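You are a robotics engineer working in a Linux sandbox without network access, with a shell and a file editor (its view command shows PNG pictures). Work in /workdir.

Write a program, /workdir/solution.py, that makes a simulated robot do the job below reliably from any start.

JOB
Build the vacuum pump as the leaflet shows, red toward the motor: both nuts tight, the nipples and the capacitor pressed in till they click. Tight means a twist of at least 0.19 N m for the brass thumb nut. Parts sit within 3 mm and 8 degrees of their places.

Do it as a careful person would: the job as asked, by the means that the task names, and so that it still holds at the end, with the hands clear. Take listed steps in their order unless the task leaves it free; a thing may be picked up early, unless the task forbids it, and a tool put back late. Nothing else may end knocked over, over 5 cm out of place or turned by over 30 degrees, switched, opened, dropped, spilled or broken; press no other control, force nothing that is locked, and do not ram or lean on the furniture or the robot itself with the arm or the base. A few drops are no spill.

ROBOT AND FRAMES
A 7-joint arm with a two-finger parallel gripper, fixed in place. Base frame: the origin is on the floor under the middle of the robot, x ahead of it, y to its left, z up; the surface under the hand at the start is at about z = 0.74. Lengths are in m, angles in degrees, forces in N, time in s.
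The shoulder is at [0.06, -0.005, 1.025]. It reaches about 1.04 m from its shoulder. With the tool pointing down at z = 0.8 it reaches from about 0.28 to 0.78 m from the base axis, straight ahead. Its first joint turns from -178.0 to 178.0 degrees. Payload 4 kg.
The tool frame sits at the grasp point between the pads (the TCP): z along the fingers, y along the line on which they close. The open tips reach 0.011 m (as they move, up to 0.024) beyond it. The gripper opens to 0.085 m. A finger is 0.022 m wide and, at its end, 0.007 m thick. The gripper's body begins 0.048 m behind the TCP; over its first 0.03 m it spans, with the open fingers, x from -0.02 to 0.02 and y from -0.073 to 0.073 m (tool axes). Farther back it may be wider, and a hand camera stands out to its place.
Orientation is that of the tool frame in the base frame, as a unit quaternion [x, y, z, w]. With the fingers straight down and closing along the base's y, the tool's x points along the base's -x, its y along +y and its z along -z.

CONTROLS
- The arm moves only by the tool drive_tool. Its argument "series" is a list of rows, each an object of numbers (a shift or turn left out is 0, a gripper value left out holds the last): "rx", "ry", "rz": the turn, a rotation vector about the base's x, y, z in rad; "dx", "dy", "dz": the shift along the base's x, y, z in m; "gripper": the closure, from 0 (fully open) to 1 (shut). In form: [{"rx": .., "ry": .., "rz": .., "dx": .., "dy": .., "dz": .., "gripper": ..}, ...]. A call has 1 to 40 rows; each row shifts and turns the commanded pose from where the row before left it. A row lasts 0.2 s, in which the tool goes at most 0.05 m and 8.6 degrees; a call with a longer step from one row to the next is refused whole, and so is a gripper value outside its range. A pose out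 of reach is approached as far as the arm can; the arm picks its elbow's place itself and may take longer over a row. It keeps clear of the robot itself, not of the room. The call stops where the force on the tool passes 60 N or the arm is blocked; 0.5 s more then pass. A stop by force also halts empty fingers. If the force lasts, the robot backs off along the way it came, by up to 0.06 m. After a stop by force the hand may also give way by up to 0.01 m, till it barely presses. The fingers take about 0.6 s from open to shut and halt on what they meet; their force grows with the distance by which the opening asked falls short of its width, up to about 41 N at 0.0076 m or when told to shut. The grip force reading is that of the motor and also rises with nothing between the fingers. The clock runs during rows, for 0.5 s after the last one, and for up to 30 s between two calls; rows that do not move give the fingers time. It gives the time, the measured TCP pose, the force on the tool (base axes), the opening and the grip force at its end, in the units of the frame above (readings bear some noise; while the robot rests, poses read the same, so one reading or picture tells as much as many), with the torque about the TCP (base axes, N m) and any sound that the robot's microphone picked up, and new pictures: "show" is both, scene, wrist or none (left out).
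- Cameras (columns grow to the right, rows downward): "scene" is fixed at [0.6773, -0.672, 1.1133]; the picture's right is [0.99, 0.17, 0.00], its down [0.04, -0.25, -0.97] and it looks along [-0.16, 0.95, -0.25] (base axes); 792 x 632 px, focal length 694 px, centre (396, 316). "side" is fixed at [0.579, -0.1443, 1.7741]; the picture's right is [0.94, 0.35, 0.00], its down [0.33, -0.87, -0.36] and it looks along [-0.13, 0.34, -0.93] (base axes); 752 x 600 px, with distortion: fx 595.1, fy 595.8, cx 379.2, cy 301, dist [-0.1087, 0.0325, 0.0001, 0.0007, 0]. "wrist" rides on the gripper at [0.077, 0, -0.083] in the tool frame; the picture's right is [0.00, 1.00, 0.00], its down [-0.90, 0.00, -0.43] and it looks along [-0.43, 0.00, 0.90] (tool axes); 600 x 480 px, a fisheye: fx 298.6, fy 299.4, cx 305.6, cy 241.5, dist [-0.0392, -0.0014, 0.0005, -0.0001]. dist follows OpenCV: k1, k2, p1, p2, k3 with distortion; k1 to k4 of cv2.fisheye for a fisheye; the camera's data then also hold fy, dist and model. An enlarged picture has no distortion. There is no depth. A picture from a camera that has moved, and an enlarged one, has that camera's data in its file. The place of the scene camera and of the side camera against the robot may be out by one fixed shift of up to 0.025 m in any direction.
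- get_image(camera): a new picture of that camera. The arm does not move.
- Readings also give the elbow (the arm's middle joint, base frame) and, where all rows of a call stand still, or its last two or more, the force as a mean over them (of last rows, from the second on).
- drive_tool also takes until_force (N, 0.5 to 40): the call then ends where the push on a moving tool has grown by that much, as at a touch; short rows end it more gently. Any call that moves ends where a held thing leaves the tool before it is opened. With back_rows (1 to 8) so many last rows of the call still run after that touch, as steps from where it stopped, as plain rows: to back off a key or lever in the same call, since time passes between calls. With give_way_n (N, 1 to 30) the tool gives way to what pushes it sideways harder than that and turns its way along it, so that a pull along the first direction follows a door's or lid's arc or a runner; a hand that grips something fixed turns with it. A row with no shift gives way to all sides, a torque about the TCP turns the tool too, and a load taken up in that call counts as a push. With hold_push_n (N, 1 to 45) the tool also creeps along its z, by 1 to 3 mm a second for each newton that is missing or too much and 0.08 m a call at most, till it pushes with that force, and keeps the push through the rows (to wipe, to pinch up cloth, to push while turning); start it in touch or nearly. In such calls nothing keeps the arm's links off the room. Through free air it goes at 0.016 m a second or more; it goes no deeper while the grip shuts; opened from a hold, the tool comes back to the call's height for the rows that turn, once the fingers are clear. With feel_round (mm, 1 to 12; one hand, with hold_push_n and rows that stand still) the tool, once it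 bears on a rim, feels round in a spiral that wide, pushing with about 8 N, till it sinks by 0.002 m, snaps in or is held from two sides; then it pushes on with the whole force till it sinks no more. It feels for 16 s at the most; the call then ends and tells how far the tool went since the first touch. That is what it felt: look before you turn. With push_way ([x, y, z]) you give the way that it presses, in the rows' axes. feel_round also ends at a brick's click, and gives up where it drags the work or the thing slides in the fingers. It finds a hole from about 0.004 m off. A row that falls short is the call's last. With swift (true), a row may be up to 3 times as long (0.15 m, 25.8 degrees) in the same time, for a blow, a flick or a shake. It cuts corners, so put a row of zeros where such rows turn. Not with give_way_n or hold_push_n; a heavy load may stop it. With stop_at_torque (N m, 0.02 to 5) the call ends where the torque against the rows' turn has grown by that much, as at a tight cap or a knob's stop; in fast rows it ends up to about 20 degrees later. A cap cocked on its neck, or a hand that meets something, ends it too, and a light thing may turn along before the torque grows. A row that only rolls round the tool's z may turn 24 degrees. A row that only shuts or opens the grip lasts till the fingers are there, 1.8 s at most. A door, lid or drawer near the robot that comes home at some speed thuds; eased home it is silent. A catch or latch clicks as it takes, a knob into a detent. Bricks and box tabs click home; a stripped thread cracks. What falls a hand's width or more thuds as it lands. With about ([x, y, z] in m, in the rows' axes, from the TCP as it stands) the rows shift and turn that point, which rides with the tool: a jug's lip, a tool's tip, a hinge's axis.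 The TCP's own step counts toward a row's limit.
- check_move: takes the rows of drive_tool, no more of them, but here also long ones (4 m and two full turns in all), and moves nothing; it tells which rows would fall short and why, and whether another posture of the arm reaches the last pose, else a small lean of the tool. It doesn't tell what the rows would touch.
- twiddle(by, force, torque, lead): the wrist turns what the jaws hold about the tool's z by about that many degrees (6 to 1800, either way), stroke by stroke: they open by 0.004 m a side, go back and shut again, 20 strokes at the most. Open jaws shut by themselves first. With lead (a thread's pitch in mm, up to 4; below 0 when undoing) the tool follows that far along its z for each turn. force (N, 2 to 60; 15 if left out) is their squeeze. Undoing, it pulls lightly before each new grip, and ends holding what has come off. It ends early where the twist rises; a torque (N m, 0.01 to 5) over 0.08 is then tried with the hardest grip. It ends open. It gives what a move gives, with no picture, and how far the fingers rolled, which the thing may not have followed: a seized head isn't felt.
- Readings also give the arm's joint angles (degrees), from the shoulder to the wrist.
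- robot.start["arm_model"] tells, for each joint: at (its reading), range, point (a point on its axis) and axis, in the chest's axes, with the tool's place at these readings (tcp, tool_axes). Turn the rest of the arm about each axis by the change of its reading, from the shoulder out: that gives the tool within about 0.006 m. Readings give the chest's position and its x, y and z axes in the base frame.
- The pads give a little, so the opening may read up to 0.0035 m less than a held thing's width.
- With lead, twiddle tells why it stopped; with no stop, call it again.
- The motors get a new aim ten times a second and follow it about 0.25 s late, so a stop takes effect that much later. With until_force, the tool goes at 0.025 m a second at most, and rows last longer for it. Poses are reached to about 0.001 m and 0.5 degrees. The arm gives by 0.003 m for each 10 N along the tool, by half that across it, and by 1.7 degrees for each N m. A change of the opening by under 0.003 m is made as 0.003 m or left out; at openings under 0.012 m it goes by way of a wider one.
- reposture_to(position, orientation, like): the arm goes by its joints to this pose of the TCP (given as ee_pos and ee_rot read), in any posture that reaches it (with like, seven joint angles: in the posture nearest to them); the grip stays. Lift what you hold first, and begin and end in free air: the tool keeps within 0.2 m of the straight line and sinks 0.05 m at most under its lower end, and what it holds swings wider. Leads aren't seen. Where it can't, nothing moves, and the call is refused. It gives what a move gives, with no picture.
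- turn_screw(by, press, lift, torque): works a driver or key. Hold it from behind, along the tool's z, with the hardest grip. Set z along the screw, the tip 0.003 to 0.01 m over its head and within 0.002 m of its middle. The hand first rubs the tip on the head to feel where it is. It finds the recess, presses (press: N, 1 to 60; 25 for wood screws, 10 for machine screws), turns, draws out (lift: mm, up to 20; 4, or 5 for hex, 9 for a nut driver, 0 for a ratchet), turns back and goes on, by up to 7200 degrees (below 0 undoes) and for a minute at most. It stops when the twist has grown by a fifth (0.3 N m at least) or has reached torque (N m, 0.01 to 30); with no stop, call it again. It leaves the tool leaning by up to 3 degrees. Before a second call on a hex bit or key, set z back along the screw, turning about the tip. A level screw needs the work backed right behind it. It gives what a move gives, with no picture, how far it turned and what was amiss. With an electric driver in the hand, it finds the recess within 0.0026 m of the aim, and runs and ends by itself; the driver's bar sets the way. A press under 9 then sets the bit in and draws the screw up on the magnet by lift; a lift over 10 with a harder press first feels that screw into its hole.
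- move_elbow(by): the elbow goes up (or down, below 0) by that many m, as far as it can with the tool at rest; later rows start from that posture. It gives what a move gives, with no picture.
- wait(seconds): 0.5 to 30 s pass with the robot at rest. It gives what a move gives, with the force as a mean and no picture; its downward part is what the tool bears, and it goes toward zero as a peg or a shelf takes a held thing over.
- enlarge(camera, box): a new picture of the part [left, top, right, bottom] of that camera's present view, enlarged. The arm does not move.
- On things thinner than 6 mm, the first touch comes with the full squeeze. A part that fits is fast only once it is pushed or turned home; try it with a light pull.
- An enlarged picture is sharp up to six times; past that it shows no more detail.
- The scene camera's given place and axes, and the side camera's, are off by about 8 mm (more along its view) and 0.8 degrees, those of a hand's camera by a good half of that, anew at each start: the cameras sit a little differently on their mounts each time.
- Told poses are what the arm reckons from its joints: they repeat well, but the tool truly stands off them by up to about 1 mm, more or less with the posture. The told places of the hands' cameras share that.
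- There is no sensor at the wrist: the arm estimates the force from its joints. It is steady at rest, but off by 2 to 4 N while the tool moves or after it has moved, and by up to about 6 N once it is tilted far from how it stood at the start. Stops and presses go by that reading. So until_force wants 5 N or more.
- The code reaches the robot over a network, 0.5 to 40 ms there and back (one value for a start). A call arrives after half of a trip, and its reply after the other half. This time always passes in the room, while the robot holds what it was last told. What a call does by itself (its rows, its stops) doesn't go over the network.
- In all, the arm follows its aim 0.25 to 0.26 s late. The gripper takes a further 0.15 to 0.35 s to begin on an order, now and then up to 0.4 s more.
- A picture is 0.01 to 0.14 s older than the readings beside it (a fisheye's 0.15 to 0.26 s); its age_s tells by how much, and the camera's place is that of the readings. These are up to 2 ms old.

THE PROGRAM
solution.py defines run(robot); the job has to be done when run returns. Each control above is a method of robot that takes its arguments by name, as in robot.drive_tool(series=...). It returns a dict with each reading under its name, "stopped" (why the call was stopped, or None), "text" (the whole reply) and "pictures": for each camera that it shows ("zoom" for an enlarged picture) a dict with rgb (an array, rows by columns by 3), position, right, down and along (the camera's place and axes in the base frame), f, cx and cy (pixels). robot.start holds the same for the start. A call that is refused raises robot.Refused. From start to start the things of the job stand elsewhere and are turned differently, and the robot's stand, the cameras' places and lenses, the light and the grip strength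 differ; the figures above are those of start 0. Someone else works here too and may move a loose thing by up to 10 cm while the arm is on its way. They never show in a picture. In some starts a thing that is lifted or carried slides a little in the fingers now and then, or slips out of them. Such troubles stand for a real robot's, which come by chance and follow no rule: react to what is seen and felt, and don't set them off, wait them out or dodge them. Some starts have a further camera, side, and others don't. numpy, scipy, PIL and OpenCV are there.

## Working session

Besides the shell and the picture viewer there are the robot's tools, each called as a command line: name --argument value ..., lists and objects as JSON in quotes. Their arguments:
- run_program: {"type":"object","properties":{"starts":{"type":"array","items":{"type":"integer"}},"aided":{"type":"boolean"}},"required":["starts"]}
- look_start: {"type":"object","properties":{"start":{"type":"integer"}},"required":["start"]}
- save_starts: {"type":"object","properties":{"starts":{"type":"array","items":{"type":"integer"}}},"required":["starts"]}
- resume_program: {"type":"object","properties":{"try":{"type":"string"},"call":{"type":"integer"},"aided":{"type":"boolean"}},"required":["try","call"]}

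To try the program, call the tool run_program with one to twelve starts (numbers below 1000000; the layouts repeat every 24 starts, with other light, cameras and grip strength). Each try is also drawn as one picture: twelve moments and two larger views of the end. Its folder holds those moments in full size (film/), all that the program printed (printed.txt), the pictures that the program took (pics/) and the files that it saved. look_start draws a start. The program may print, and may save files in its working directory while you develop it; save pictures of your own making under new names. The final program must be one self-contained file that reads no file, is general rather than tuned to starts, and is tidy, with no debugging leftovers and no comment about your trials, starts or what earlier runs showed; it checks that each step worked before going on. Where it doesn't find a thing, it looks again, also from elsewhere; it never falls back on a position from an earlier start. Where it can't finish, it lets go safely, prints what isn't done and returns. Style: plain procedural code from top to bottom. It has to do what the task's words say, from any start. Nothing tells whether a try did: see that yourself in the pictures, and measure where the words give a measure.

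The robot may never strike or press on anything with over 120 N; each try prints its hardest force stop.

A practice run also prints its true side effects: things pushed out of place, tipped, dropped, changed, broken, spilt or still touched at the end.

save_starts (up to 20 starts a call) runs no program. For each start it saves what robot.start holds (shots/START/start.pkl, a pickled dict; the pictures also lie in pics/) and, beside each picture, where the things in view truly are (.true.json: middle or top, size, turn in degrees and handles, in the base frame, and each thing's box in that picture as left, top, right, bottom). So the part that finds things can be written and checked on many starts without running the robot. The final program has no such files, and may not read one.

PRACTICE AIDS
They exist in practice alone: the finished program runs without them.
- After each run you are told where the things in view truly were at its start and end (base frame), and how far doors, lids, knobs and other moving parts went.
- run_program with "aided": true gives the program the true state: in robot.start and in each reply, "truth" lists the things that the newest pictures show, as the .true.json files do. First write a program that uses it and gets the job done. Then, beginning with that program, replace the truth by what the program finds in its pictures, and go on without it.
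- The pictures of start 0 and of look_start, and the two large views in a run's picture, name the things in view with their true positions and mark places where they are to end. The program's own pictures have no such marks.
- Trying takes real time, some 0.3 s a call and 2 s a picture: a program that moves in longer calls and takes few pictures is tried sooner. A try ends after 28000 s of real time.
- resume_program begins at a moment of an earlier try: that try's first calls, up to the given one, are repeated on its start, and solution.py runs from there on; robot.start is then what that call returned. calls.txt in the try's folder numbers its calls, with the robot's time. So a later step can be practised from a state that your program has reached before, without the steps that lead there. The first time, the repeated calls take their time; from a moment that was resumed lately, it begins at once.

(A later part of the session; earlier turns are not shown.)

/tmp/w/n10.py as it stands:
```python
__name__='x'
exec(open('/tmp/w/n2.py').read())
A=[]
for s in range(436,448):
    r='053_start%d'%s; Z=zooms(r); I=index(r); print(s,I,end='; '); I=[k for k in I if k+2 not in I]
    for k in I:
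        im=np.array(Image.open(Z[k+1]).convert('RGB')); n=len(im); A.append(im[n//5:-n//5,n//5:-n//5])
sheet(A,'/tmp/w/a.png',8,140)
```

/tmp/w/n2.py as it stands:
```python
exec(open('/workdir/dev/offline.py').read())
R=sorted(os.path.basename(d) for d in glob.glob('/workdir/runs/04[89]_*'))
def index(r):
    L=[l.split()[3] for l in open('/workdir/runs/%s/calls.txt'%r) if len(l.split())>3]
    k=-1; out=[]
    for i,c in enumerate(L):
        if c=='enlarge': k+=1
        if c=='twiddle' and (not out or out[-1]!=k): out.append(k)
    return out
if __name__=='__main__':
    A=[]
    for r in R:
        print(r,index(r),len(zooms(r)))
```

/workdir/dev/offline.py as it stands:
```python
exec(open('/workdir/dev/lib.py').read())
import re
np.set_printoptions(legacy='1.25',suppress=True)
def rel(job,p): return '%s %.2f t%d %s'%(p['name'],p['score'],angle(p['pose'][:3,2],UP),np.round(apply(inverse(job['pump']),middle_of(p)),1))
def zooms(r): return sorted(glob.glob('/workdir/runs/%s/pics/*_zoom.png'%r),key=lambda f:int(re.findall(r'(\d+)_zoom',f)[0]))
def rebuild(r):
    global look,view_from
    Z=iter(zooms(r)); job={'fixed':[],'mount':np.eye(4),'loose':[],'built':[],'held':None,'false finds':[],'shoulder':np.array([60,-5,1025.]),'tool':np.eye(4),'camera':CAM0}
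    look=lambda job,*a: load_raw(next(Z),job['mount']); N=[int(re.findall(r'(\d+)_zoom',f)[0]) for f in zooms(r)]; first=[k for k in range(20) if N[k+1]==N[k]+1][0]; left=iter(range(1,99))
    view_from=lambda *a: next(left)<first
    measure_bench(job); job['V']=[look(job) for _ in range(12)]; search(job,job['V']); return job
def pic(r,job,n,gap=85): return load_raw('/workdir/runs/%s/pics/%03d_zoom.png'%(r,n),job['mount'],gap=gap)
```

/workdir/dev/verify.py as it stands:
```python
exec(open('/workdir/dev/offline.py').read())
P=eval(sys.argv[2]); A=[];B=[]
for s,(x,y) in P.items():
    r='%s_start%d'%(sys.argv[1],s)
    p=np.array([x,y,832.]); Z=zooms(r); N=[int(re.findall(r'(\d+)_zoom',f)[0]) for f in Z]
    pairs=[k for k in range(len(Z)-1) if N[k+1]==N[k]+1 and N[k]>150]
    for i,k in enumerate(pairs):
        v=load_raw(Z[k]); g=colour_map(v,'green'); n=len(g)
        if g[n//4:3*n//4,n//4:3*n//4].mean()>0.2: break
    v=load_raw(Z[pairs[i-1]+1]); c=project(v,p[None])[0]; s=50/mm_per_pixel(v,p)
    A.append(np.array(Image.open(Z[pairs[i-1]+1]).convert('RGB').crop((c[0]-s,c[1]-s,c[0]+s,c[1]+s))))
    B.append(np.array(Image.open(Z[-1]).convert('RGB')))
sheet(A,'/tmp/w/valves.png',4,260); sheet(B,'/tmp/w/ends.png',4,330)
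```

View /tmp/w/valves.png

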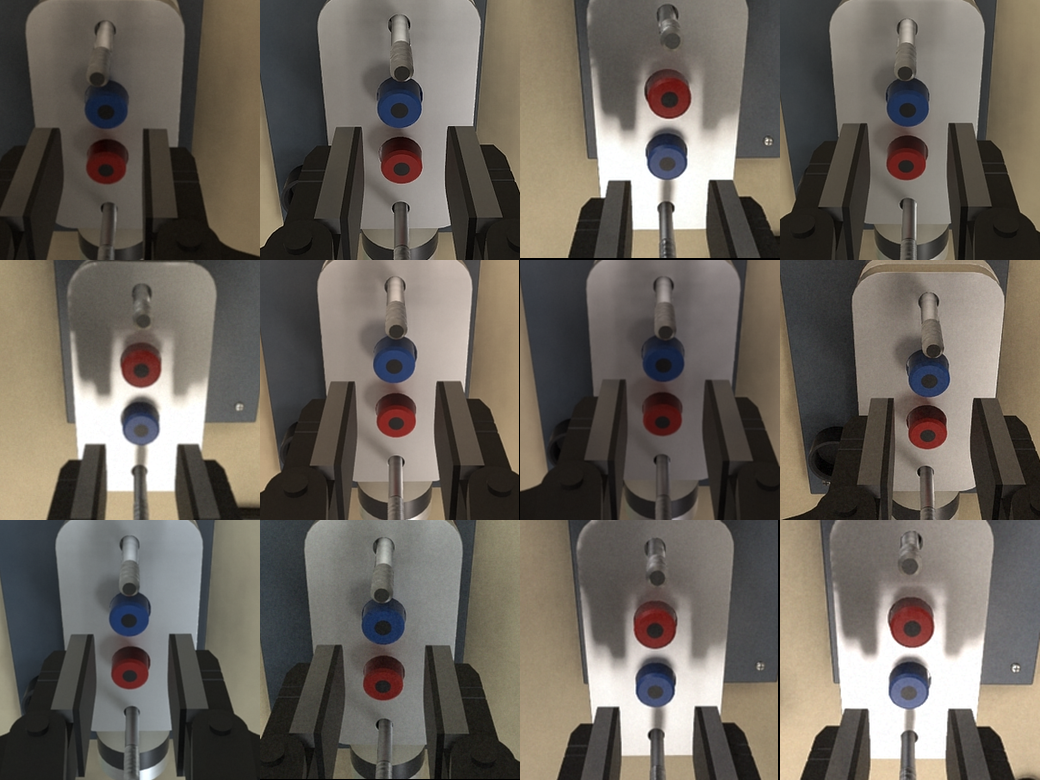

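View /tmp/w/a.png

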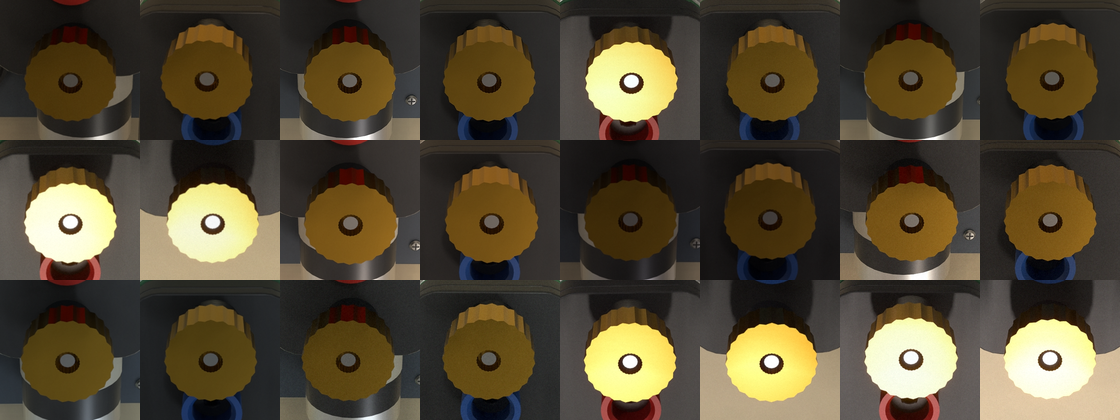

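View /workdir/runs/053_start439/film.png

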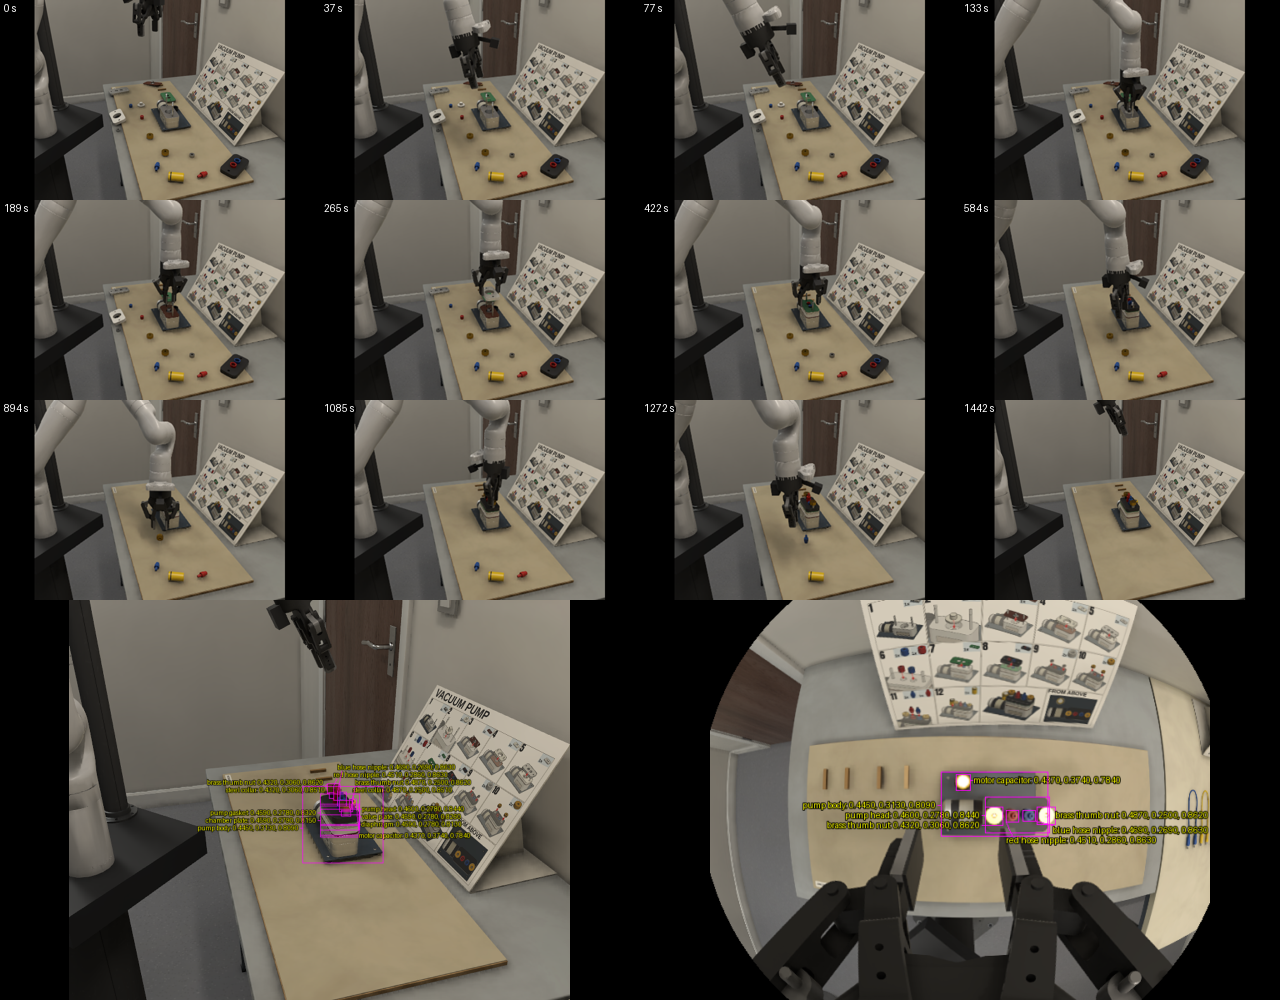

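run_program --starts '[448,449,450,451,452,453,454,455,456,457,458,459]'

```text
start 448: the program ran to its end; ended at 1423 s after 730 calls; force stops 0; side effects: none; picture: runs/054_start448/film.png
truly, at the start (base frame, m): piston middle [0.443, 0.222, 0.759], turned -128.0 degrees; diaphragm middle [0.531, 0.372, 0.762], turned -126.0 degrees; chamber plate middle [0.293, 0.38, 0.756], turned -91.0 degrees; valve plate middle [0.325, 0.243, 0.755], turned -45.0 degrees; red valve middle [0.414, 0.189, 0.757], turned 101.0 degrees; blue valve middle [0.462, 0.137, 0.757], turned 45.0 degrees; pump gasket middle [0.489, 0.336, 0.759], turned -43.0 degrees; pump head middle [0.769, 0.021, 0.76], turned -157.0 degrees; steel collar middle [0.669, 0.27, 0.754], turned -109.0 degrees; steel collar middle [0.677, -0.132, 0.754], turned 60.0 degrees; brass thumb nut middle [0.411, 0.052, 0.752], turned -7.0 degrees; brass thumb nut middle [0.704, -0.079, 0.757], turned 50.0 degrees; red hose nipple middle [0.74, -0.137, 0.758], turned 124.0 degrees; blue hose nipple middle [0.747, -0.186, 0.758], turned 86.0 degrees; motor capacitor middle [0.636, -0.103, 0.762], turned 15.0 degrees
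truly, at the end (base frame, m): piston middle [0.601, 0.136, 0.797], turned 157.0 degrees; diaphragm middle [0.601, 0.137, 0.813], turned -45.0 degrees; chamber plate middle [0.601, 0.137, 0.815], turned 135.0 degrees; valve plate middle [0.601, 0.136, 0.826], turned -45.0 degrees; red valve middle [0.592, 0.144, 0.832], turned 26.0 degrees; blue valve middle [0.61, 0.127, 0.832], turned -15.0 degrees; pump gasket middle [0.601, 0.136, 0.832], turned -45.0 degrees; pump head middle [0.601, 0.137, 0.844], turned -45.0 degrees; steel collar middle [0.573, 0.164, 0.851], turned -157.0 degrees; steel collar middle [0.628, 0.109, 0.851], turned 31.0 degrees; brass thumb nut middle [0.628, 0.109, 0.862], turned 162.0 degrees; brass thumb nut middle [0.573, 0.164, 0.862], turned -35.0 degrees; red hose nipple middle [0.592, 0.146, 0.863], turned -152.0 degrees; blue hose nipple middle [0.61, 0.128, 0.863], turned -153.0 degrees; motor capacitor middle [0.579, 0.233, 0.784], turned -81.0 degrees; pump body middle [0.587, 0.172, 0.809], turned -45.0 degrees
nut: it slipped out of the fingers
The pump is built.

start 449: the program ran to its end; ended at 1259 s after 649 calls; force stops 0; side effects: none; picture: runs/054_start449/film.png
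truly, at the start (base frame, m): piston middle [0.397, 0.227, 0.759], turned 82.0 degrees; diaphragm middle [0.315, 0.356, 0.757], turned 163.0 degrees; chamber plate middle [0.378, 0.579, 0.754], turned -61.0 degrees; valve plate middle [0.208, 0.475, 0.755], turned -122.0 degrees; red valve middle [0.432, 0.172, 0.757], turned -13.0 degrees; blue valve middle [0.279, 0.261, 0.757], turned 141.0 degrees; pump gasket middle [0.385, 0.444, 0.759], turned -45.0 degrees; pump head middle [0.664, 0.172, 0.76], turned -45.0 degrees; steel collar middle [0.554, 0.33, 0.754], turned 156.0 degrees; steel collar middle [0.689, -0.024, 0.754], turned -105.0 degrees; brass thumb nut middle [0.523, 0.148, 0.757], turned -83.0 degrees; brass thumb nut middle [0.7, 0.038, 0.757], turned 61.0 degrees; red hose nipple middle [0.647, 0.051, 0.758], turned 8.0 degrees; blue hose nipple middle [0.542, -0.008, 0.758], turned 102.0 degrees; motor capacitor middle [0.617, 0.076, 0.762], turned 52.0 degrees; pump body middle [0.48, 0.278, 0.809], turned -45.0 degrees
truly, at the end (base frame, m): piston middle [0.495, 0.243, 0.797], turned 24.0 degrees; diaphragm middle [0.494, 0.242, 0.813], turned 135.0 degrees; chamber plate middle [0.495, 0.243, 0.815], turned 135.0 degrees; valve plate middle [0.495, 0.243, 0.826], turned 135.0 degrees; red valve middle [0.486, 0.251, 0.832], turned -102.0 degrees; blue valve middle [0.504, 0.233, 0.832], turned 51.0 degrees; pump gasket middle [0.495, 0.242, 0.832], turned 135.0 degrees; pump head middle [0.495, 0.243, 0.844], turned -45.0 degrees; steel collar middle [0.467, 0.271, 0.851], turned 78.0 degrees; steel collar middle [0.522, 0.215, 0.851], turned -158.0 degrees; brass thumb nut middle [0.467, 0.27, 0.862], turned 119.0 degrees; brass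 thumb nut middle [0.522, 0.215, 0.862], turned -52.0 degrees; red hose nipple middle [0.486, 0.252, 0.863], turned -168.0 degrees; blue hose nipple middle [0.504, 0.234, 0.863], turned -154.0 degrees; motor capacitor middle [0.472, 0.339, 0.784], turned -66.0 degrees; pump body middle [0.481, 0.278, 0.809], turned -45.0 degrees
The pump is built.

start 450: the program ran to its end; ended at 1317 s after 682 calls; force stops 0; side effects: none; picture: runs/054_start450/film.png
truly, at the start (base frame, m): piston middle [0.394, 0.22, 0.759], turned -153.0 degrees; diaphragm middle [0.443, 0.528, 0.763], turned 132.0 degrees; chamber plate middle [0.192, 0.47, 0.756], turned 46.0 degrees; valve plate middle [0.273, 0.245, 0.75], turned 129.0 degrees; red valve middle [0.418, 0.268, 0.757], turned 69.0 degrees; blue valve middle [0.32, 0.349, 0.757], turned 57.0 degrees; pump gasket middle [0.42, 0.479, 0.759], turned -45.0 degrees; pump head middle [0.612, -0.038, 0.76], turned 179.0 degrees; steel collar middle [0.56, 0.181, 0.754], turned -98.0 degrees; steel collar middle [0.677, 0.145, 0.754], turned -47.0 degrees; brass thumb nut middle [0.59, 0.109, 0.757], turned -29.0 degrees; brass thumb nut middle [0.717, 0.218, 0.757], turned -70.0 degrees; red hose nipple middle [0.793, 0.184, 0.758], turned -21.0 degrees; blue hose nipple middle [0.785, 0.113, 0.758], turned 144.0 degrees; motor capacitor middle [0.737, 0.024, 0.763], turned 78.0 degrees
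truly, at the end (base frame, m): piston middle [0.53, 0.278, 0.797], turned 132.0 degrees; diaphragm middle [0.53, 0.277, 0.813], turned -45.0 degrees; chamber plate middle [0.53, 0.278, 0.815], turned -45.0 degrees; valve plate middle [0.53, 0.277, 0.826], turned -45.0 degrees; red valve middle [0.521, 0.286, 0.832], turned -23.0 degrees; blue valve middle [0.539, 0.269, 0.832], turned -72.0 degrees; pump gasket middle [0.529, 0.277, 0.832], turned 135.0 degrees; pump head middle [0.53, 0.278, 0.844], turned -46.0 degrees; steel collar middle [0.503, 0.305, 0.851], turned 168.0 degrees; steel collar middle [0.557, 0.25, 0.851], turned -99.0 degrees; brass thumb nut middle [0.502, 0.305, 0.862], turned -134.0 degrees; brass thumb nut middle [0.557, 0.25, 0.862], turned 174.0 degrees; red hose nipple middle [0.521, 0.287, 0.863], turned -170.0 degrees; blue hose nipple middle [0.539, 0.269, 0.863], turned -134.0 degrees; motor capacitor middle [0.507, 0.374, 0.784], turned -79.0 degrees; pump body middle [0.516, 0.313, 0.809], turned -45.0 degrees
collar: it is no longer where it was
The pump is built.

start 451: the program ran to its end; ended at 1287 s after 663 calls; force stops 0; side effects: none; picture: runs/054_start451/film.png
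truly, at the start (base frame, m): piston middle [0.367, 0.306, 0.759], turned -45.0 degrees; diaphragm middle [0.344, 0.588, 0.757], turned -144.0 degrees; chamber plate middle [0.233, 0.301, 0.756], turned 67.0 degrees; valve plate middle [0.467, 0.098, 0.755], turned -10.0 degrees; red valve middle [0.36, 0.245, 0.757], turned 165.0 degrees; blue valve middle [0.402, 0.238, 0.757], turned 154.0 degrees; pump gasket middle [0.42, 0.409, 0.759], turned -45.0 degrees; pump head middle [0.607, 0.018, 0.76], turned 45.0 degrees; steel collar middle [0.356, 0.124, 0.754], turned -29.0 degrees; steel collar middle [0.568, -0.066, 0.754], turned -78.0 degrees; brass thumb nut middle [0.673, 0.25, 0.757], turned -113.0 degrees; brass thumb nut middle [0.687, -0.05, 0.757], turned -177.0 degrees; red hose nipple middle [0.602, -0.108, 0.758], turned 98.0 degrees; blue hose nipple middle [0.748, 0.092, 0.758], turned 57.0 degrees; motor capacitor middle [0.674, 0.097, 0.762], turned -152.0 degrees
truly, at the end (base frame, m): piston middle [0.53, 0.207, 0.797], turned -135.0 degrees; diaphragm middle [0.531, 0.207, 0.813], turned 135.0 degrees; chamber plate middle [0.53, 0.207, 0.815], turned -45.0 degrees; valve plate middle [0.53, 0.207, 0.826], turned -45.0 degrees; red valve middle [0.521, 0.215, 0.832], turned 74.0 degrees; blue valve middle [0.539, 0.198, 0.832], turned 76.0 degrees; pump gasket middle [0.529, 0.207, 0.832], turned 135.0 degrees; pump head middle [0.53, 0.207, 0.844], turned -45.0 degrees; steel collar middle [0.502, 0.235, 0.851], turned -113.0 degrees; steel collar middle [0.557, 0.179, 0.851], turned -122.0 degrees; brass thumb nut middle [0.502, 0.235, 0.862], turned 119.0 degrees; brass thumb nut middle [0.557, 0.18, 0.862], turned 75.0 degrees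; red hose nipple middle [0.521, 0.216, 0.863], turned 171.0 degrees; blue hose nipple middle [0.539, 0.198, 0.863], turned -149.0 degrees; motor capacitor middle [0.507, 0.304, 0.785], turned -79.0 degrees; pump body middle [0.516, 0.243, 0.809], turned -45.0 degrees
Finding the pump: the pump's body does not show
The pump is built.

start 452: the program ran to its end; ended at 1516 s after 776 calls; force stops 0; side effects: none; picture: runs/054_start452/film.png
truly, at the start (base frame, m): piston middle [0.455, 0.238, 0.759], turned 26.0 degrees; diaphragm middle [0.409, 0.551, 0.764], turned 7.0 degrees; chamber plate middle [0.255, 0.592, 0.756], turned 39.0 degrees; valve plate middle [0.266, 0.301, 0.755], turned -26.0 degrees; red valve middle [0.38, 0.3, 0.757], turned 62.0 degrees; blue valve middle [0.399, 0.389, 0.757], turned -168.0 degrees; pump gasket middle [0.42, 0.479, 0.759], turned -45.0 degrees; pump head middle [0.727, 0.232, 0.76], turned 53.0 degrees; steel collar middle [0.807, 0.04, 0.754], turned 45.0 degrees; steel collar middle [0.656, -0.042, 0.754], turned -7.0 degrees; brass thumb nut middle [0.538, 0.45, 0.757], turned 35.0 degrees; brass thumb nut middle [0.613, 0.091, 0.757], turned 69.0 degrees; red hose nipple middle [0.796, 0.123, 0.758], turned 54.0 degrees; blue hose nipple middle [0.668, 0.083, 0.758], turned -64.0 degrees; motor capacitor middle [0.595, -0.001, 0.762], turned 149.0 degrees; pump body middle [0.515, 0.313, 0.809], turned -45.0 degrees
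truly, at the end (base frame, m): piston middle [0.53, 0.278, 0.797], turned -49.0 degrees; diaphragm middle [0.53, 0.278, 0.813], turned -46.0 degrees; chamber plate middle [0.53, 0.278, 0.815], turned -45.0 degrees; valve plate middle [0.531, 0.278, 0.826], turned -45.0 degrees; red valve middle [0.522, 0.287, 0.832], turned -26.0 degrees; blue valve middle [0.539, 0.27, 0.832], turned 117.0 degrees; pump gasket middle [0.53, 0.278, 0.832], turned 135.0 degrees; pump head middle [0.53, 0.279, 0.844], turned -45.0 degrees; steel collar middle [0.558, 0.251, 0.851], turned 3.0 degrees; steel collar middle [0.503, 0.306, 0.851], turned -40.0 degrees; brass thumb nut middle [0.557, 0.25, 0.862], turned -114.0 degrees; brass thumb nut middle [0.503, 0.306, 0.862], turned -33.0 degrees; red hose nipple middle [0.521, 0.287, 0.863], turned -127.0 degrees; blue hose nipple middle [0.539, 0.27, 0.863], turned -121.0 degrees; motor capacitor middle [0.508, 0.374, 0.784], turned 117.0 degrees; pump body middle [0.516, 0.313, 0.809], turned -45.0 degrees
collar: it is no longer where it was
capacitor: it slipped out of the fingers
capacitor: it slipped out of the fingers
The pump is built.

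start 453: the program ran to its end; ended at 1304 s after 668 calls; force stops 0; side effects: none; picture: runs/054_start453/film.png
truly, at the start (base frame, m): piston middle [0.332, 0.412, 0.759], turned -45.0 degrees; diaphragm middle [0.324, 0.502, 0.764], turned -136.0 degrees; chamber plate middle [0.162, 0.524, 0.756], turned -111.0 degrees; valve plate middle [0.242, 0.378, 0.755], turned 98.0 degrees; red valve middle [0.354, 0.38, 0.757], turned -56.0 degrees; blue valve middle [0.321, 0.314, 0.757], turned 77.0 degrees; pump gasket middle [0.385, 0.515, 0.759], turned -46.0 degrees; pump head middle [0.561, 0.1, 0.76], turned -107.0 degrees; steel collar middle [0.573, -0.02, 0.754], turned 138.0 degrees; steel collar middle [0.73, 0.157, 0.754], turned 139.0 degrees; brass thumb nut middle [0.531, 0.449, 0.757], turned 69.0 degrees; brass thumb nut middle [0.664, 0.161, 0.757], turned -77.0 degrees; red hose nipple middle [0.61, 0.027, 0.758], turned 110.0 degrees; blue hose nipple middle [0.759, 0.22, 0.758], turned 109.0 degrees; motor capacitor middle [0.625, -0.025, 0.762], turned 21.0 degrees; pump body middle [0.48, 0.349, 0.809], turned -45.0 degrees
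truly, at the end (base frame, m): piston middle [0.494, 0.314, 0.797], turned -148.0 degrees; diaphragm middle [0.495, 0.314, 0.813], turned 135.0 degrees; chamber plate middle [0.495, 0.313, 0.815], turned 135.0 degrees; valve plate middle [0.495, 0.313, 0.826], turned -45.0 degrees; red valve middle [0.486, 0.321, 0.832], turned -116.0 degrees; blue valve middle [0.504, 0.304, 0.832], turned -24.0 degrees; pump gasket middle [0.494, 0.313, 0.832], turned 135.0 degrees; pump head middle [0.494, 0.313, 0.844], turned -45.0 degrees; steel collar middle [0.522, 0.286, 0.851], turned 92.0 degrees; steel collar middle [0.467, 0.34, 0.851], turned 78.0 degrees; brass thumb nut middle [0.467, 0.341, 0.862], turned -68.0 degrees; brass thumb nut middle [0.522, 0.286, 0.862], turned 148.0 degrees; red hose nipple middle [0.485, 0.322, 0.863], turned -12.0 degrees; blue hose nipple middle [0.503, 0.304, 0.863], turned -122.0 degrees; motor capacitor middle [0.472, 0.41, 0.784], turned -81.0 degrees; pump body middle [0.481, 0.349, 0.809], turned -45.0 degrees
red nipple: it is no longer where it was
The pump is built.

start 454: the program ran to its end; ended at 1239 s after 619 calls; force stops 0; side effects: none; picture: runs/054_start454/film.png
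truly, at the start (base frame, m): piston middle [0.422, 0.173, 0.759], turned -71.0 degrees; diaphragm middle [0.352, 0.563, 0.757], turned 76.0 degrees; chamber plate middle [0.317, 0.26, 0.756], turned 46.0 degrees; valve plate middle [0.199, 0.311, 0.755], turned 80.0 degrees; red valve middle [0.46, 0.139, 0.757], turned 91.0 degrees; blue valve middle [0.351, 0.208, 0.757], turned 179.0 degrees; pump gasket middle [0.455, 0.373, 0.759], turned -45.0 degrees; pump head middle [0.71, -0.102, 0.76], turned -133.0 degrees; steel collar middle [0.811, -0.071, 0.754], turned 138.0 degrees; steel collar middle [0.631, -0.132, 0.754], turned -129.0 degrees; brass thumb nut middle [0.387, 0.101, 0.757], turned 59.0 degrees; brass thumb nut middle [0.66, -0.028, 0.757], turned 81.0 degrees; red hose nipple middle [0.786, 0.003, 0.758], turned 52.0 degrees; blue hose nipple middle [0.831, 0.083, 0.758], turned -54.0 degrees; motor capacitor middle [0.741, -0.013, 0.762], turned -133.0 degrees
truly, at the end (base frame, m): piston middle [0.565, 0.172, 0.797], turned -136.0 degrees; diaphragm middle [0.565, 0.172, 0.813], turned -45.0 degrees; chamber plate middle [0.565, 0.171, 0.815], turned -45.0 degrees; valve plate middle [0.565, 0.172, 0.826], turned -45.0 degrees; red valve middle [0.557, 0.18, 0.832], turned 33.0 degrees; blue valve middle [0.574, 0.163, 0.832], turned 104.0 degrees; pump gasket middle [0.565, 0.172, 0.832], turned -45.0 degrees; pump head middle [0.565, 0.172, 0.844], turned -45.0 degrees; steel collar middle [0.593, 0.144, 0.851], turned 92.0 degrees; steel collar middle [0.538, 0.199, 0.851], turned -158.0 degrees; brass thumb nut middle [0.593, 0.144, 0.862], turned -62.0 degrees; brass thumb nut middle [0.538, 0.199, 0.862], turned -25.0 degrees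; red hose nipple middle [0.556, 0.181, 0.863], turned -141.0 degrees; blue hose nipple middle [0.574, 0.163, 0.863], turned -154.0 degrees; motor capacitor middle [0.543, 0.268, 0.784], turned -65.0 degrees; pump body middle [0.551, 0.207, 0.809], turned -45.0 degrees
truly, parts that move: door lever turns from 0 (shut) to 40 (open) degrees: -0 at the start, -0 to -0 on the way, -0 at the end
The pump is built.

start 455: the program ran to its end; ended at 1332 s after 699 calls; force stops 0; side effects: none; picture: runs/054_start455/film.png
truly, at the start (base frame, m): piston middle [0.507, 0.347, 0.759], turned 88.0 degrees; diaphragm middle [0.361, 0.599, 0.755], turned 140.0 degrees; chamber plate middle [0.292, 0.411, 0.756], turned -175.0 degrees; valve plate middle [0.395, 0.349, 0.755], turned 26.0 degrees; red valve middle [0.528, 0.193, 0.757], turned 70.0 degrees; blue valve middle [0.482, 0.298, 0.757], turned -2.0 degrees; pump gasket middle [0.526, 0.444, 0.759], turned -45.0 degrees; pump head middle [0.853, 0.175, 0.76], turned -37.0 degrees; steel collar middle [0.594, 0.177, 0.754], turned 97.0 degrees; steel collar middle [0.839, 0.003, 0.754], turned 6.0 degrees; brass thumb nut middle [0.624, -0.018, 0.752], turned 1.0 degrees; brass thumb nut middle [0.721, 0.059, 0.757], turned -123.0 degrees; red hose nipple middle [0.722, -0.009, 0.758], turned 139.0 degrees; blue hose nipple middle [0.758, 0.04, 0.758], turned 119.0 degrees; motor capacitor middle [0.782, 0.13, 0.762], turned 98.0 degrees; pump body middle [0.622, 0.278, 0.809], turned -45.0 degrees
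truly, at the end (base frame, m): piston middle [0.636, 0.243, 0.797], turned 31.0 degrees; diaphragm middle [0.636, 0.243, 0.813], turned -46.0 degrees; chamber plate middle [0.636, 0.242, 0.815], turned 135.0 degrees; valve plate middle [0.636, 0.242, 0.826], turned -45.0 degrees; red valve middle [0.628, 0.251, 0.832], turned -4.0 degrees; blue valve middle [0.645, 0.233, 0.832], turned -77.0 degrees; pump gasket middle [0.636, 0.242, 0.832], turned -45.0 degrees; pump head middle [0.636, 0.243, 0.844], turned -45.0 degrees; steel collar middle [0.609, 0.27, 0.851], turned 158.0 degrees; steel collar middle [0.663, 0.215, 0.851], turned -55.0 degrees; brass thumb nut middle [0.663, 0.215, 0.862], turned -140.0 degrees; brass thumb nut middle [0.608, 0.27, 0.862], turned 150.0 degrees; red hose nipple middle [0.628, 0.252, 0.863], turned 72.0 degrees; blue hose nipple middle [0.645, 0.234, 0.863], turned -109.0 degrees; motor capacitor middle [0.614, 0.339, 0.784], turned -166.0 degrees; pump body middle [0.622, 0.278, 0.809], turned -45.0 degrees
The pump is built.

start 456: the program ran to its end; ended at 1256 s after 635 calls; force stops 0; side effects: none; picture: runs/054_start456/film.png
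truly, at the start (base frame, m): piston middle [0.405, 0.227, 0.759], turned -62.0 degrees; diaphragm middle [0.409, 0.583, 0.759], turned -138.0 degrees; chamber plate middle [0.289, 0.462, 0.756], turned -45.0 degrees; valve plate middle [0.216, 0.416, 0.755], turned 116.0 degrees; red valve middle [0.432, 0.192, 0.757], turned 124.0 degrees; blue valve middle [0.479, 0.215, 0.757], turned 78.0 degrees; pump gasket middle [0.455, 0.444, 0.759], turned -45.0 degrees; pump head middle [0.692, 0.111, 0.76], turned 9.0 degrees; steel collar middle [0.898, 0.065, 0.754], turned -12.0 degrees; steel collar middle [0.641, -0.004, 0.754], turned -72.0 degrees; brass thumb nut middle [0.719, 0.285, 0.757], turned -157.0 degrees; brass thumb nut middle [0.791, 0.015, 0.757], turned 111.0 degrees; red hose nipple middle [0.581, -0.003, 0.758], turned 46.0 degrees; blue hose nipple middle [0.706, 0.013, 0.758], turned -42.0 degrees; motor capacitor middle [0.743, -0.039, 0.762], turned 70.0 degrees
truly, at the end (base frame, m): piston middle [0.565, 0.243, 0.797], turned -138.0 degrees; diaphragm middle [0.564, 0.242, 0.813], turned 135.0 degrees; chamber plate middle [0.565, 0.242, 0.815], turned 135.0 degrees; valve plate middle [0.565, 0.242, 0.826], turned -45.0 degrees; red valve middle [0.556, 0.251, 0.832], turned 52.0 degrees; blue valve middle [0.573, 0.233, 0.832], turned 6.0 degrees; pump gasket middle [0.565, 0.242, 0.832], turned 135.0 degrees; pump head middle [0.566, 0.243, 0.844], turned -45.0 degrees; steel collar middle [0.592, 0.215, 0.851], turned -24.0 degrees; steel collar middle [0.537, 0.27, 0.851], turned -113.0 degrees; brass thumb nut middle [0.537, 0.27, 0.862], turned 92.0 degrees; brass thumb nut middle [0.593, 0.215, 0.862], turned 20.0 degrees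; red hose nipple middle [0.557, 0.251, 0.863], turned -106.0 degrees; blue hose nipple middle [0.574, 0.234, 0.863], turned -86.0 degrees; motor capacitor middle [0.542, 0.339, 0.785], turned -47.0 degrees; pump body middle [0.551, 0.278, 0.809], turned -45.0 degrees
The pump is built.

start 457: the program ran to its end; ended at 1387 s after 699 calls; force stops 0; side effects: none; picture: runs/054_start457/film.png
truly, at the start (base frame, m): piston middle [0.331, 0.208, 0.759], turned 121.0 degrees; diaphragm middle [0.324, 0.434, 0.763], turned 139.0 degrees; chamber plate middle [0.095, 0.516, 0.756], turned -82.0 degrees; valve plate middle [0.421, 0.153, 0.755], turned 41.0 degrees; red valve middle [0.404, 0.235, 0.757], turned -122.0 degrees; blue valve middle [0.314, 0.324, 0.757], turned -88.0 degrees; pump gasket middle [0.349, 0.48, 0.759], turned -45.0 degrees; pump head middle [0.629, 0.207, 0.76], turned -45.0 degrees; steel collar middle [0.641, -0.08, 0.744], turned -82.0 degrees; steel collar middle [0.61, 0.144, 0.754], turned 0.0 degrees; brass thumb nut middle [0.437, 0.074, 0.757], turned 71.0 degrees; brass thumb nut middle [0.545, 0.104, 0.757], turned 75.0 degrees; red hose nipple middle [0.716, 0.101, 0.758], turned -123.0 degrees; blue hose nipple middle [0.487, -0.002, 0.758], turned -50.0 degrees; motor capacitor middle [0.763, 0.131, 0.763], turned -160.0 degrees; pump body middle [0.445, 0.313, 0.809], turned -45.0 degrees
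truly, at the end (base frame, m): piston middle [0.459, 0.278, 0.797], turned 33.0 degrees; diaphragm middle [0.459, 0.277, 0.813], turned -45.0 degrees; chamber plate middle [0.46, 0.277, 0.815], turned 135.0 degrees; valve plate middle [0.46, 0.277, 0.826], turned -45.0 degrees; red valve middle [0.451, 0.286, 0.832], turned 163.0 degrees; blue valve middle [0.469, 0.268, 0.832], turned 170.0 degrees; pump gasket middle [0.459, 0.277, 0.832], turned 135.0 degrees; pump head middle [0.46, 0.277, 0.844], turned -45.0 degrees; steel collar middle [0.486, 0.25, 0.851], turned -97.0 degrees; steel collar middle [0.432, 0.306, 0.851], turned -70.0 degrees; brass thumb nut middle [0.487, 0.25, 0.862], turned -61.0 degrees; brass thumb nut middle [0.432, 0.305, 0.862], turned -40.0 degrees; red hose nipple middle [0.451, 0.286, 0.863], turned -149.0 degrees; blue hose nipple middle [0.468, 0.269, 0.863], turned -148.0 degrees; motor capacitor middle [0.437, 0.374, 0.784], turned -33.0 degrees; pump body middle [0.445, 0.313, 0.809], turned -45.0 degrees
piston: it does not show in its place
The pump is built.

start 458: the program ran to its end; ended at 1383 s after 714 calls; force stops 0; side effects: none; picture: runs/054_start458/film.png
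truly, at the start (base frame, m): piston middle [0.423, 0.414, 0.759], turned 131.0 degrees; diaphragm middle [0.221, 0.491, 0.757], turned 178.0 degrees; chamber plate middle [0.449, 0.662, 0.753], turned -112.0 degrees; valve plate middle [0.26, 0.363, 0.755], turned -50.0 degrees; red valve middle [0.421, 0.31, 0.757], turned -123.0 degrees; blue valve middle [0.499, 0.26, 0.757], turned 81.0 degrees; pump gasket middle [0.455, 0.515, 0.759], turned -45.0 degrees; pump head middle [0.757, 0.178, 0.76], turned 140.0 degrees; steel collar middle [0.85, 0.106, 0.754], turned 53.0 degrees; steel collar middle [0.728, 0.083, 0.754], turned -174.0 degrees; brass thumb nut middle [0.567, 0.037, 0.749], turned 75.0 degrees; brass thumb nut middle [0.875, 0.167, 0.757], turned -85.0 degrees; red hose nipple middle [0.687, 0.17, 0.758], turned 61.0 degrees; blue hose nipple middle [0.661, 0.08, 0.758], turned 57.0 degrees; motor capacitor middle [0.787, 0.069, 0.763], turned 133.0 degrees
truly, at the end (base frame, m): piston middle [0.566, 0.314, 0.797], turned 40.0 degrees; diaphragm middle [0.566, 0.314, 0.813], turned 135.0 degrees; chamber plate middle [0.566, 0.313, 0.815], turned 135.0 degrees; valve plate middle [0.566, 0.314, 0.826], turned 135.0 degrees; red valve middle [0.558, 0.322, 0.832], turned 147.0 degrees; blue valve middle [0.575, 0.304, 0.832], turned -8.0 degrees; pump gasket middle [0.566, 0.313, 0.832], turned 135.0 degrees; pump head middle [0.566, 0.313, 0.844], turned -45.0 degrees; steel collar middle [0.593, 0.286, 0.851], turned 41.0 degrees; steel collar middle [0.538, 0.341, 0.851], turned 141.0 degrees; brass thumb nut middle [0.538, 0.341, 0.862], turned -57.0 degrees; brass thumb nut middle [0.593, 0.286, 0.862], turned -140.0 degrees;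 red hose nipple middle [0.557, 0.322, 0.863], turned -173.0 degrees; blue hose nipple middle [0.575, 0.305, 0.863], turned 169.0 degrees; motor capacitor middle [0.543, 0.41, 0.784], turned -19.0 degrees; pump body middle [0.551, 0.349, 0.809], turned -45.0 degrees
The pump is built.

start 459: the program ran to its end; ended at 1411 s after 724 calls; force stops 0; side effects: none; picture: runs/054_start459/film.png
truly, at the start (base frame, m): piston middle [0.378, 0.299, 0.759], turned 56.0 degrees; diaphragm middle [0.386, 0.494, 0.763], turned -159.0 degrees; chamber plate middle [0.32, 0.6, 0.756], turned 79.0 degrees; valve plate middle [0.272, 0.427, 0.755], turned 126.0 degrees; red valve middle [0.416, 0.14, 0.757], turned 179.0 degrees; blue valve middle [0.397, 0.215, 0.757], turned 40.0 degrees; pump gasket middle [0.42, 0.409, 0.759], turned -45.0 degrees; pump head middle [0.583, 0.01, 0.76], turned 10.0 degrees; steel collar middle [0.45, 0.001, 0.744], turned -143.0 degrees; steel collar middle [0.59, -0.091, 0.754], turned 4.0 degrees; brass thumb nut middle [0.511, 0.09, 0.757], turned -3.0 degrees; brass thumb nut middle [0.651, -0.129, 0.757], turned -62.0 degrees; red hose nipple middle [0.664, -0.072, 0.758], turned 133.0 degrees; blue hose nipple middle [0.715, -0.058, 0.758], turned 122.0 degrees; motor capacitor middle [0.835, 0.058, 0.763], turned -179.0 degrees; pump body middle [0.515, 0.243, 0.809], turned -45.0 degrees
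truly, at the end (base frame, m): piston middle [0.53, 0.207, 0.797], turned -35.0 degrees; diaphragm middle [0.53, 0.207, 0.813], turned 135.0 degrees; chamber plate middle [0.53, 0.208, 0.815], turned -45.0 degrees; valve plate middle [0.53, 0.207, 0.826], turned -45.0 degrees; red valve middle [0.521, 0.215, 0.832], turned 118.0 degrees; blue valve middle [0.539, 0.198, 0.832], turned -34.0 degrees; pump gasket middle [0.53, 0.207, 0.832], turned 135.0 degrees; pump head middle [0.531, 0.207, 0.844], turned -46.0 degrees; steel collar middle [0.502, 0.235, 0.851], turned 142.0 degrees; steel collar middle [0.557, 0.18, 0.851], turned -23.0 degrees; brass thumb nut middle [0.503, 0.235, 0.862], turned -132.0 degrees; brass thumb nut middle [0.558, 0.18, 0.862], turned -133.0 degrees; red hose nipple middle [0.522, 0.216, 0.863], turned -109.0 degrees; blue hose nipple middle [0.539, 0.198, 0.863], turned 170.0 degrees; motor capacitor middle [0.508, 0.304, 0.784], turned -101.0 degrees; pump body middle [0.516, 0.243, 0.809], turned -45.0 degrees
truly, parts that move: door lever turns from 0 (shut) to 40 (open) degrees: -0 at the start, -0 to -0 on the way, -0 at the end
collar: it slipped out of the fingers
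nut: it slipped out of the fingers
The pump is built.
```

```bash
cd /workdir && cmp solution.py dev/clean53.py && cmp solution.py runs/054_start459/solution.py && echo same && python3 dev/verify.py 054 "{448:(601,136),449:(495,243),450:(530,278),451:(530,207),452:(530,278),453:(494,313),454:(565,172),455:(636,243),456:(565,243),457:(459,278),458:(566,314),459:(530,207)}" && sed -e "s/range(436,448)/range(448,460)/; s/053_start/054_start/; s/,8,140/,12,87/" /tmp/w/n10.py > /tmp/w/n11.py && python3 /tmp/w/n11.py && python3 - <<'E'
from PIL import Image
I=[Image.open('/tmp/w/%s.png'%n).convert('RGB') for n in ('valves','ends','a')]
o=Image.new('RGB',(1400,760)); o.paste(I[0].resize((700,525)),(0,0)); o.paste(I[1].resize((700,525)),(700,0)); o.paste(I[2].resize((1400,233)),(0,527)); o.save('/tmp/w/b.png')
E
echo; cat runs/05[34]_start*/printed.txt | sed 's/^[a-z ]*: //' | sort | uniq -c; grep -l slipped runs/05[34]_start*/printed.txt | wc -l; grep -n "open(\|truth\|# dev\|pickle" solution.py; grep -n "^import\|^from" solution.py
```

```text
same
448 [116, 141]; 449 [101, 110]; 450 [108, 117]; 451 [108, 117]; 452 [110, 119]; 453 [101, 110]; 454 [101, 110]; 455 [109, 118]; 456 [105, 114]; 457 [111, 120]; 458 [107, 120]; 459 [106, 120]; 
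      1 Finding the pump: the pump's body does not show
     24 The pump is built.
      1 it does not show in its place
      4 it is no longer where it was
     14 it slipped out of the fingers
      3 the fingers did not get round it
7
7:from functools import lru_cache
8:from itertools import product
10:import cv2
11:import numpy as np
12:from scipy.optimize import least_squares
13:from scipy.spatial.transform import Rotation
```

View /tmp/w/b.png

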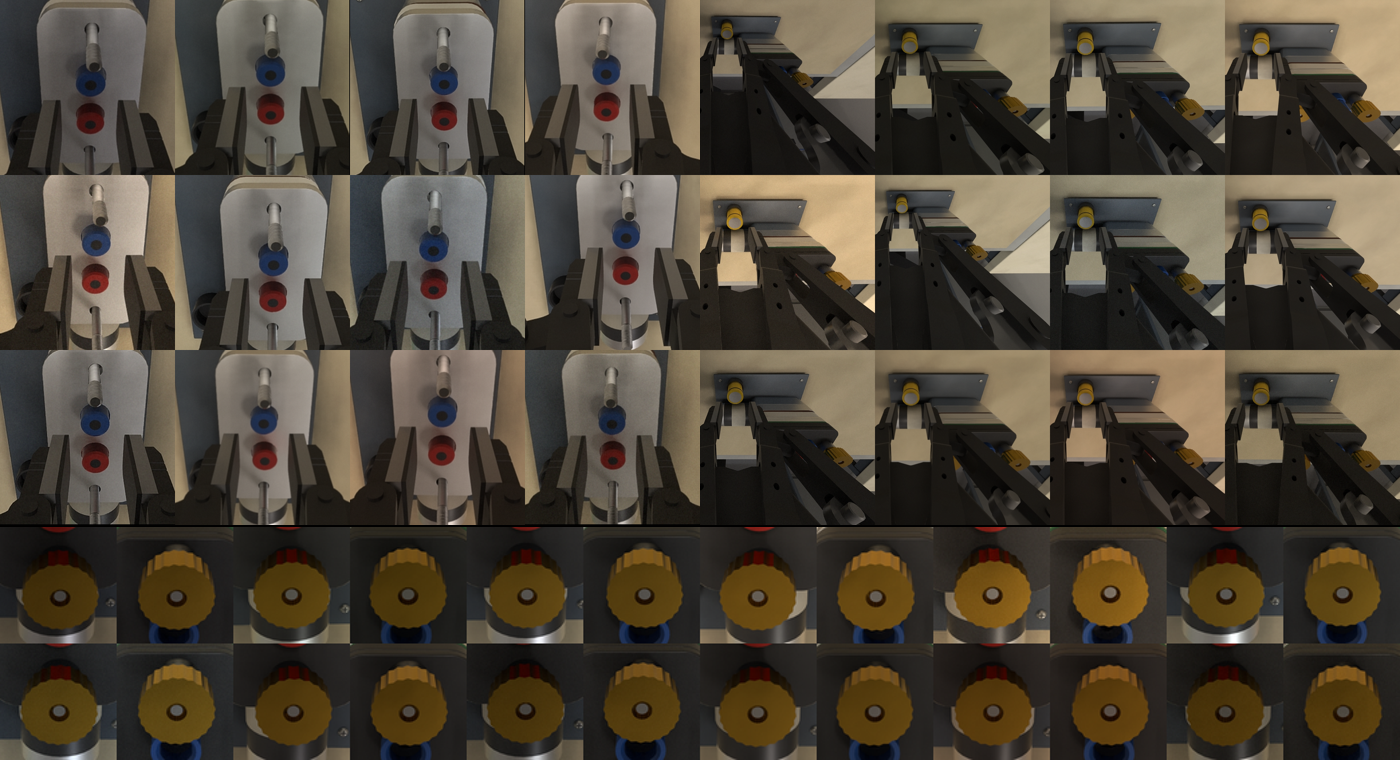

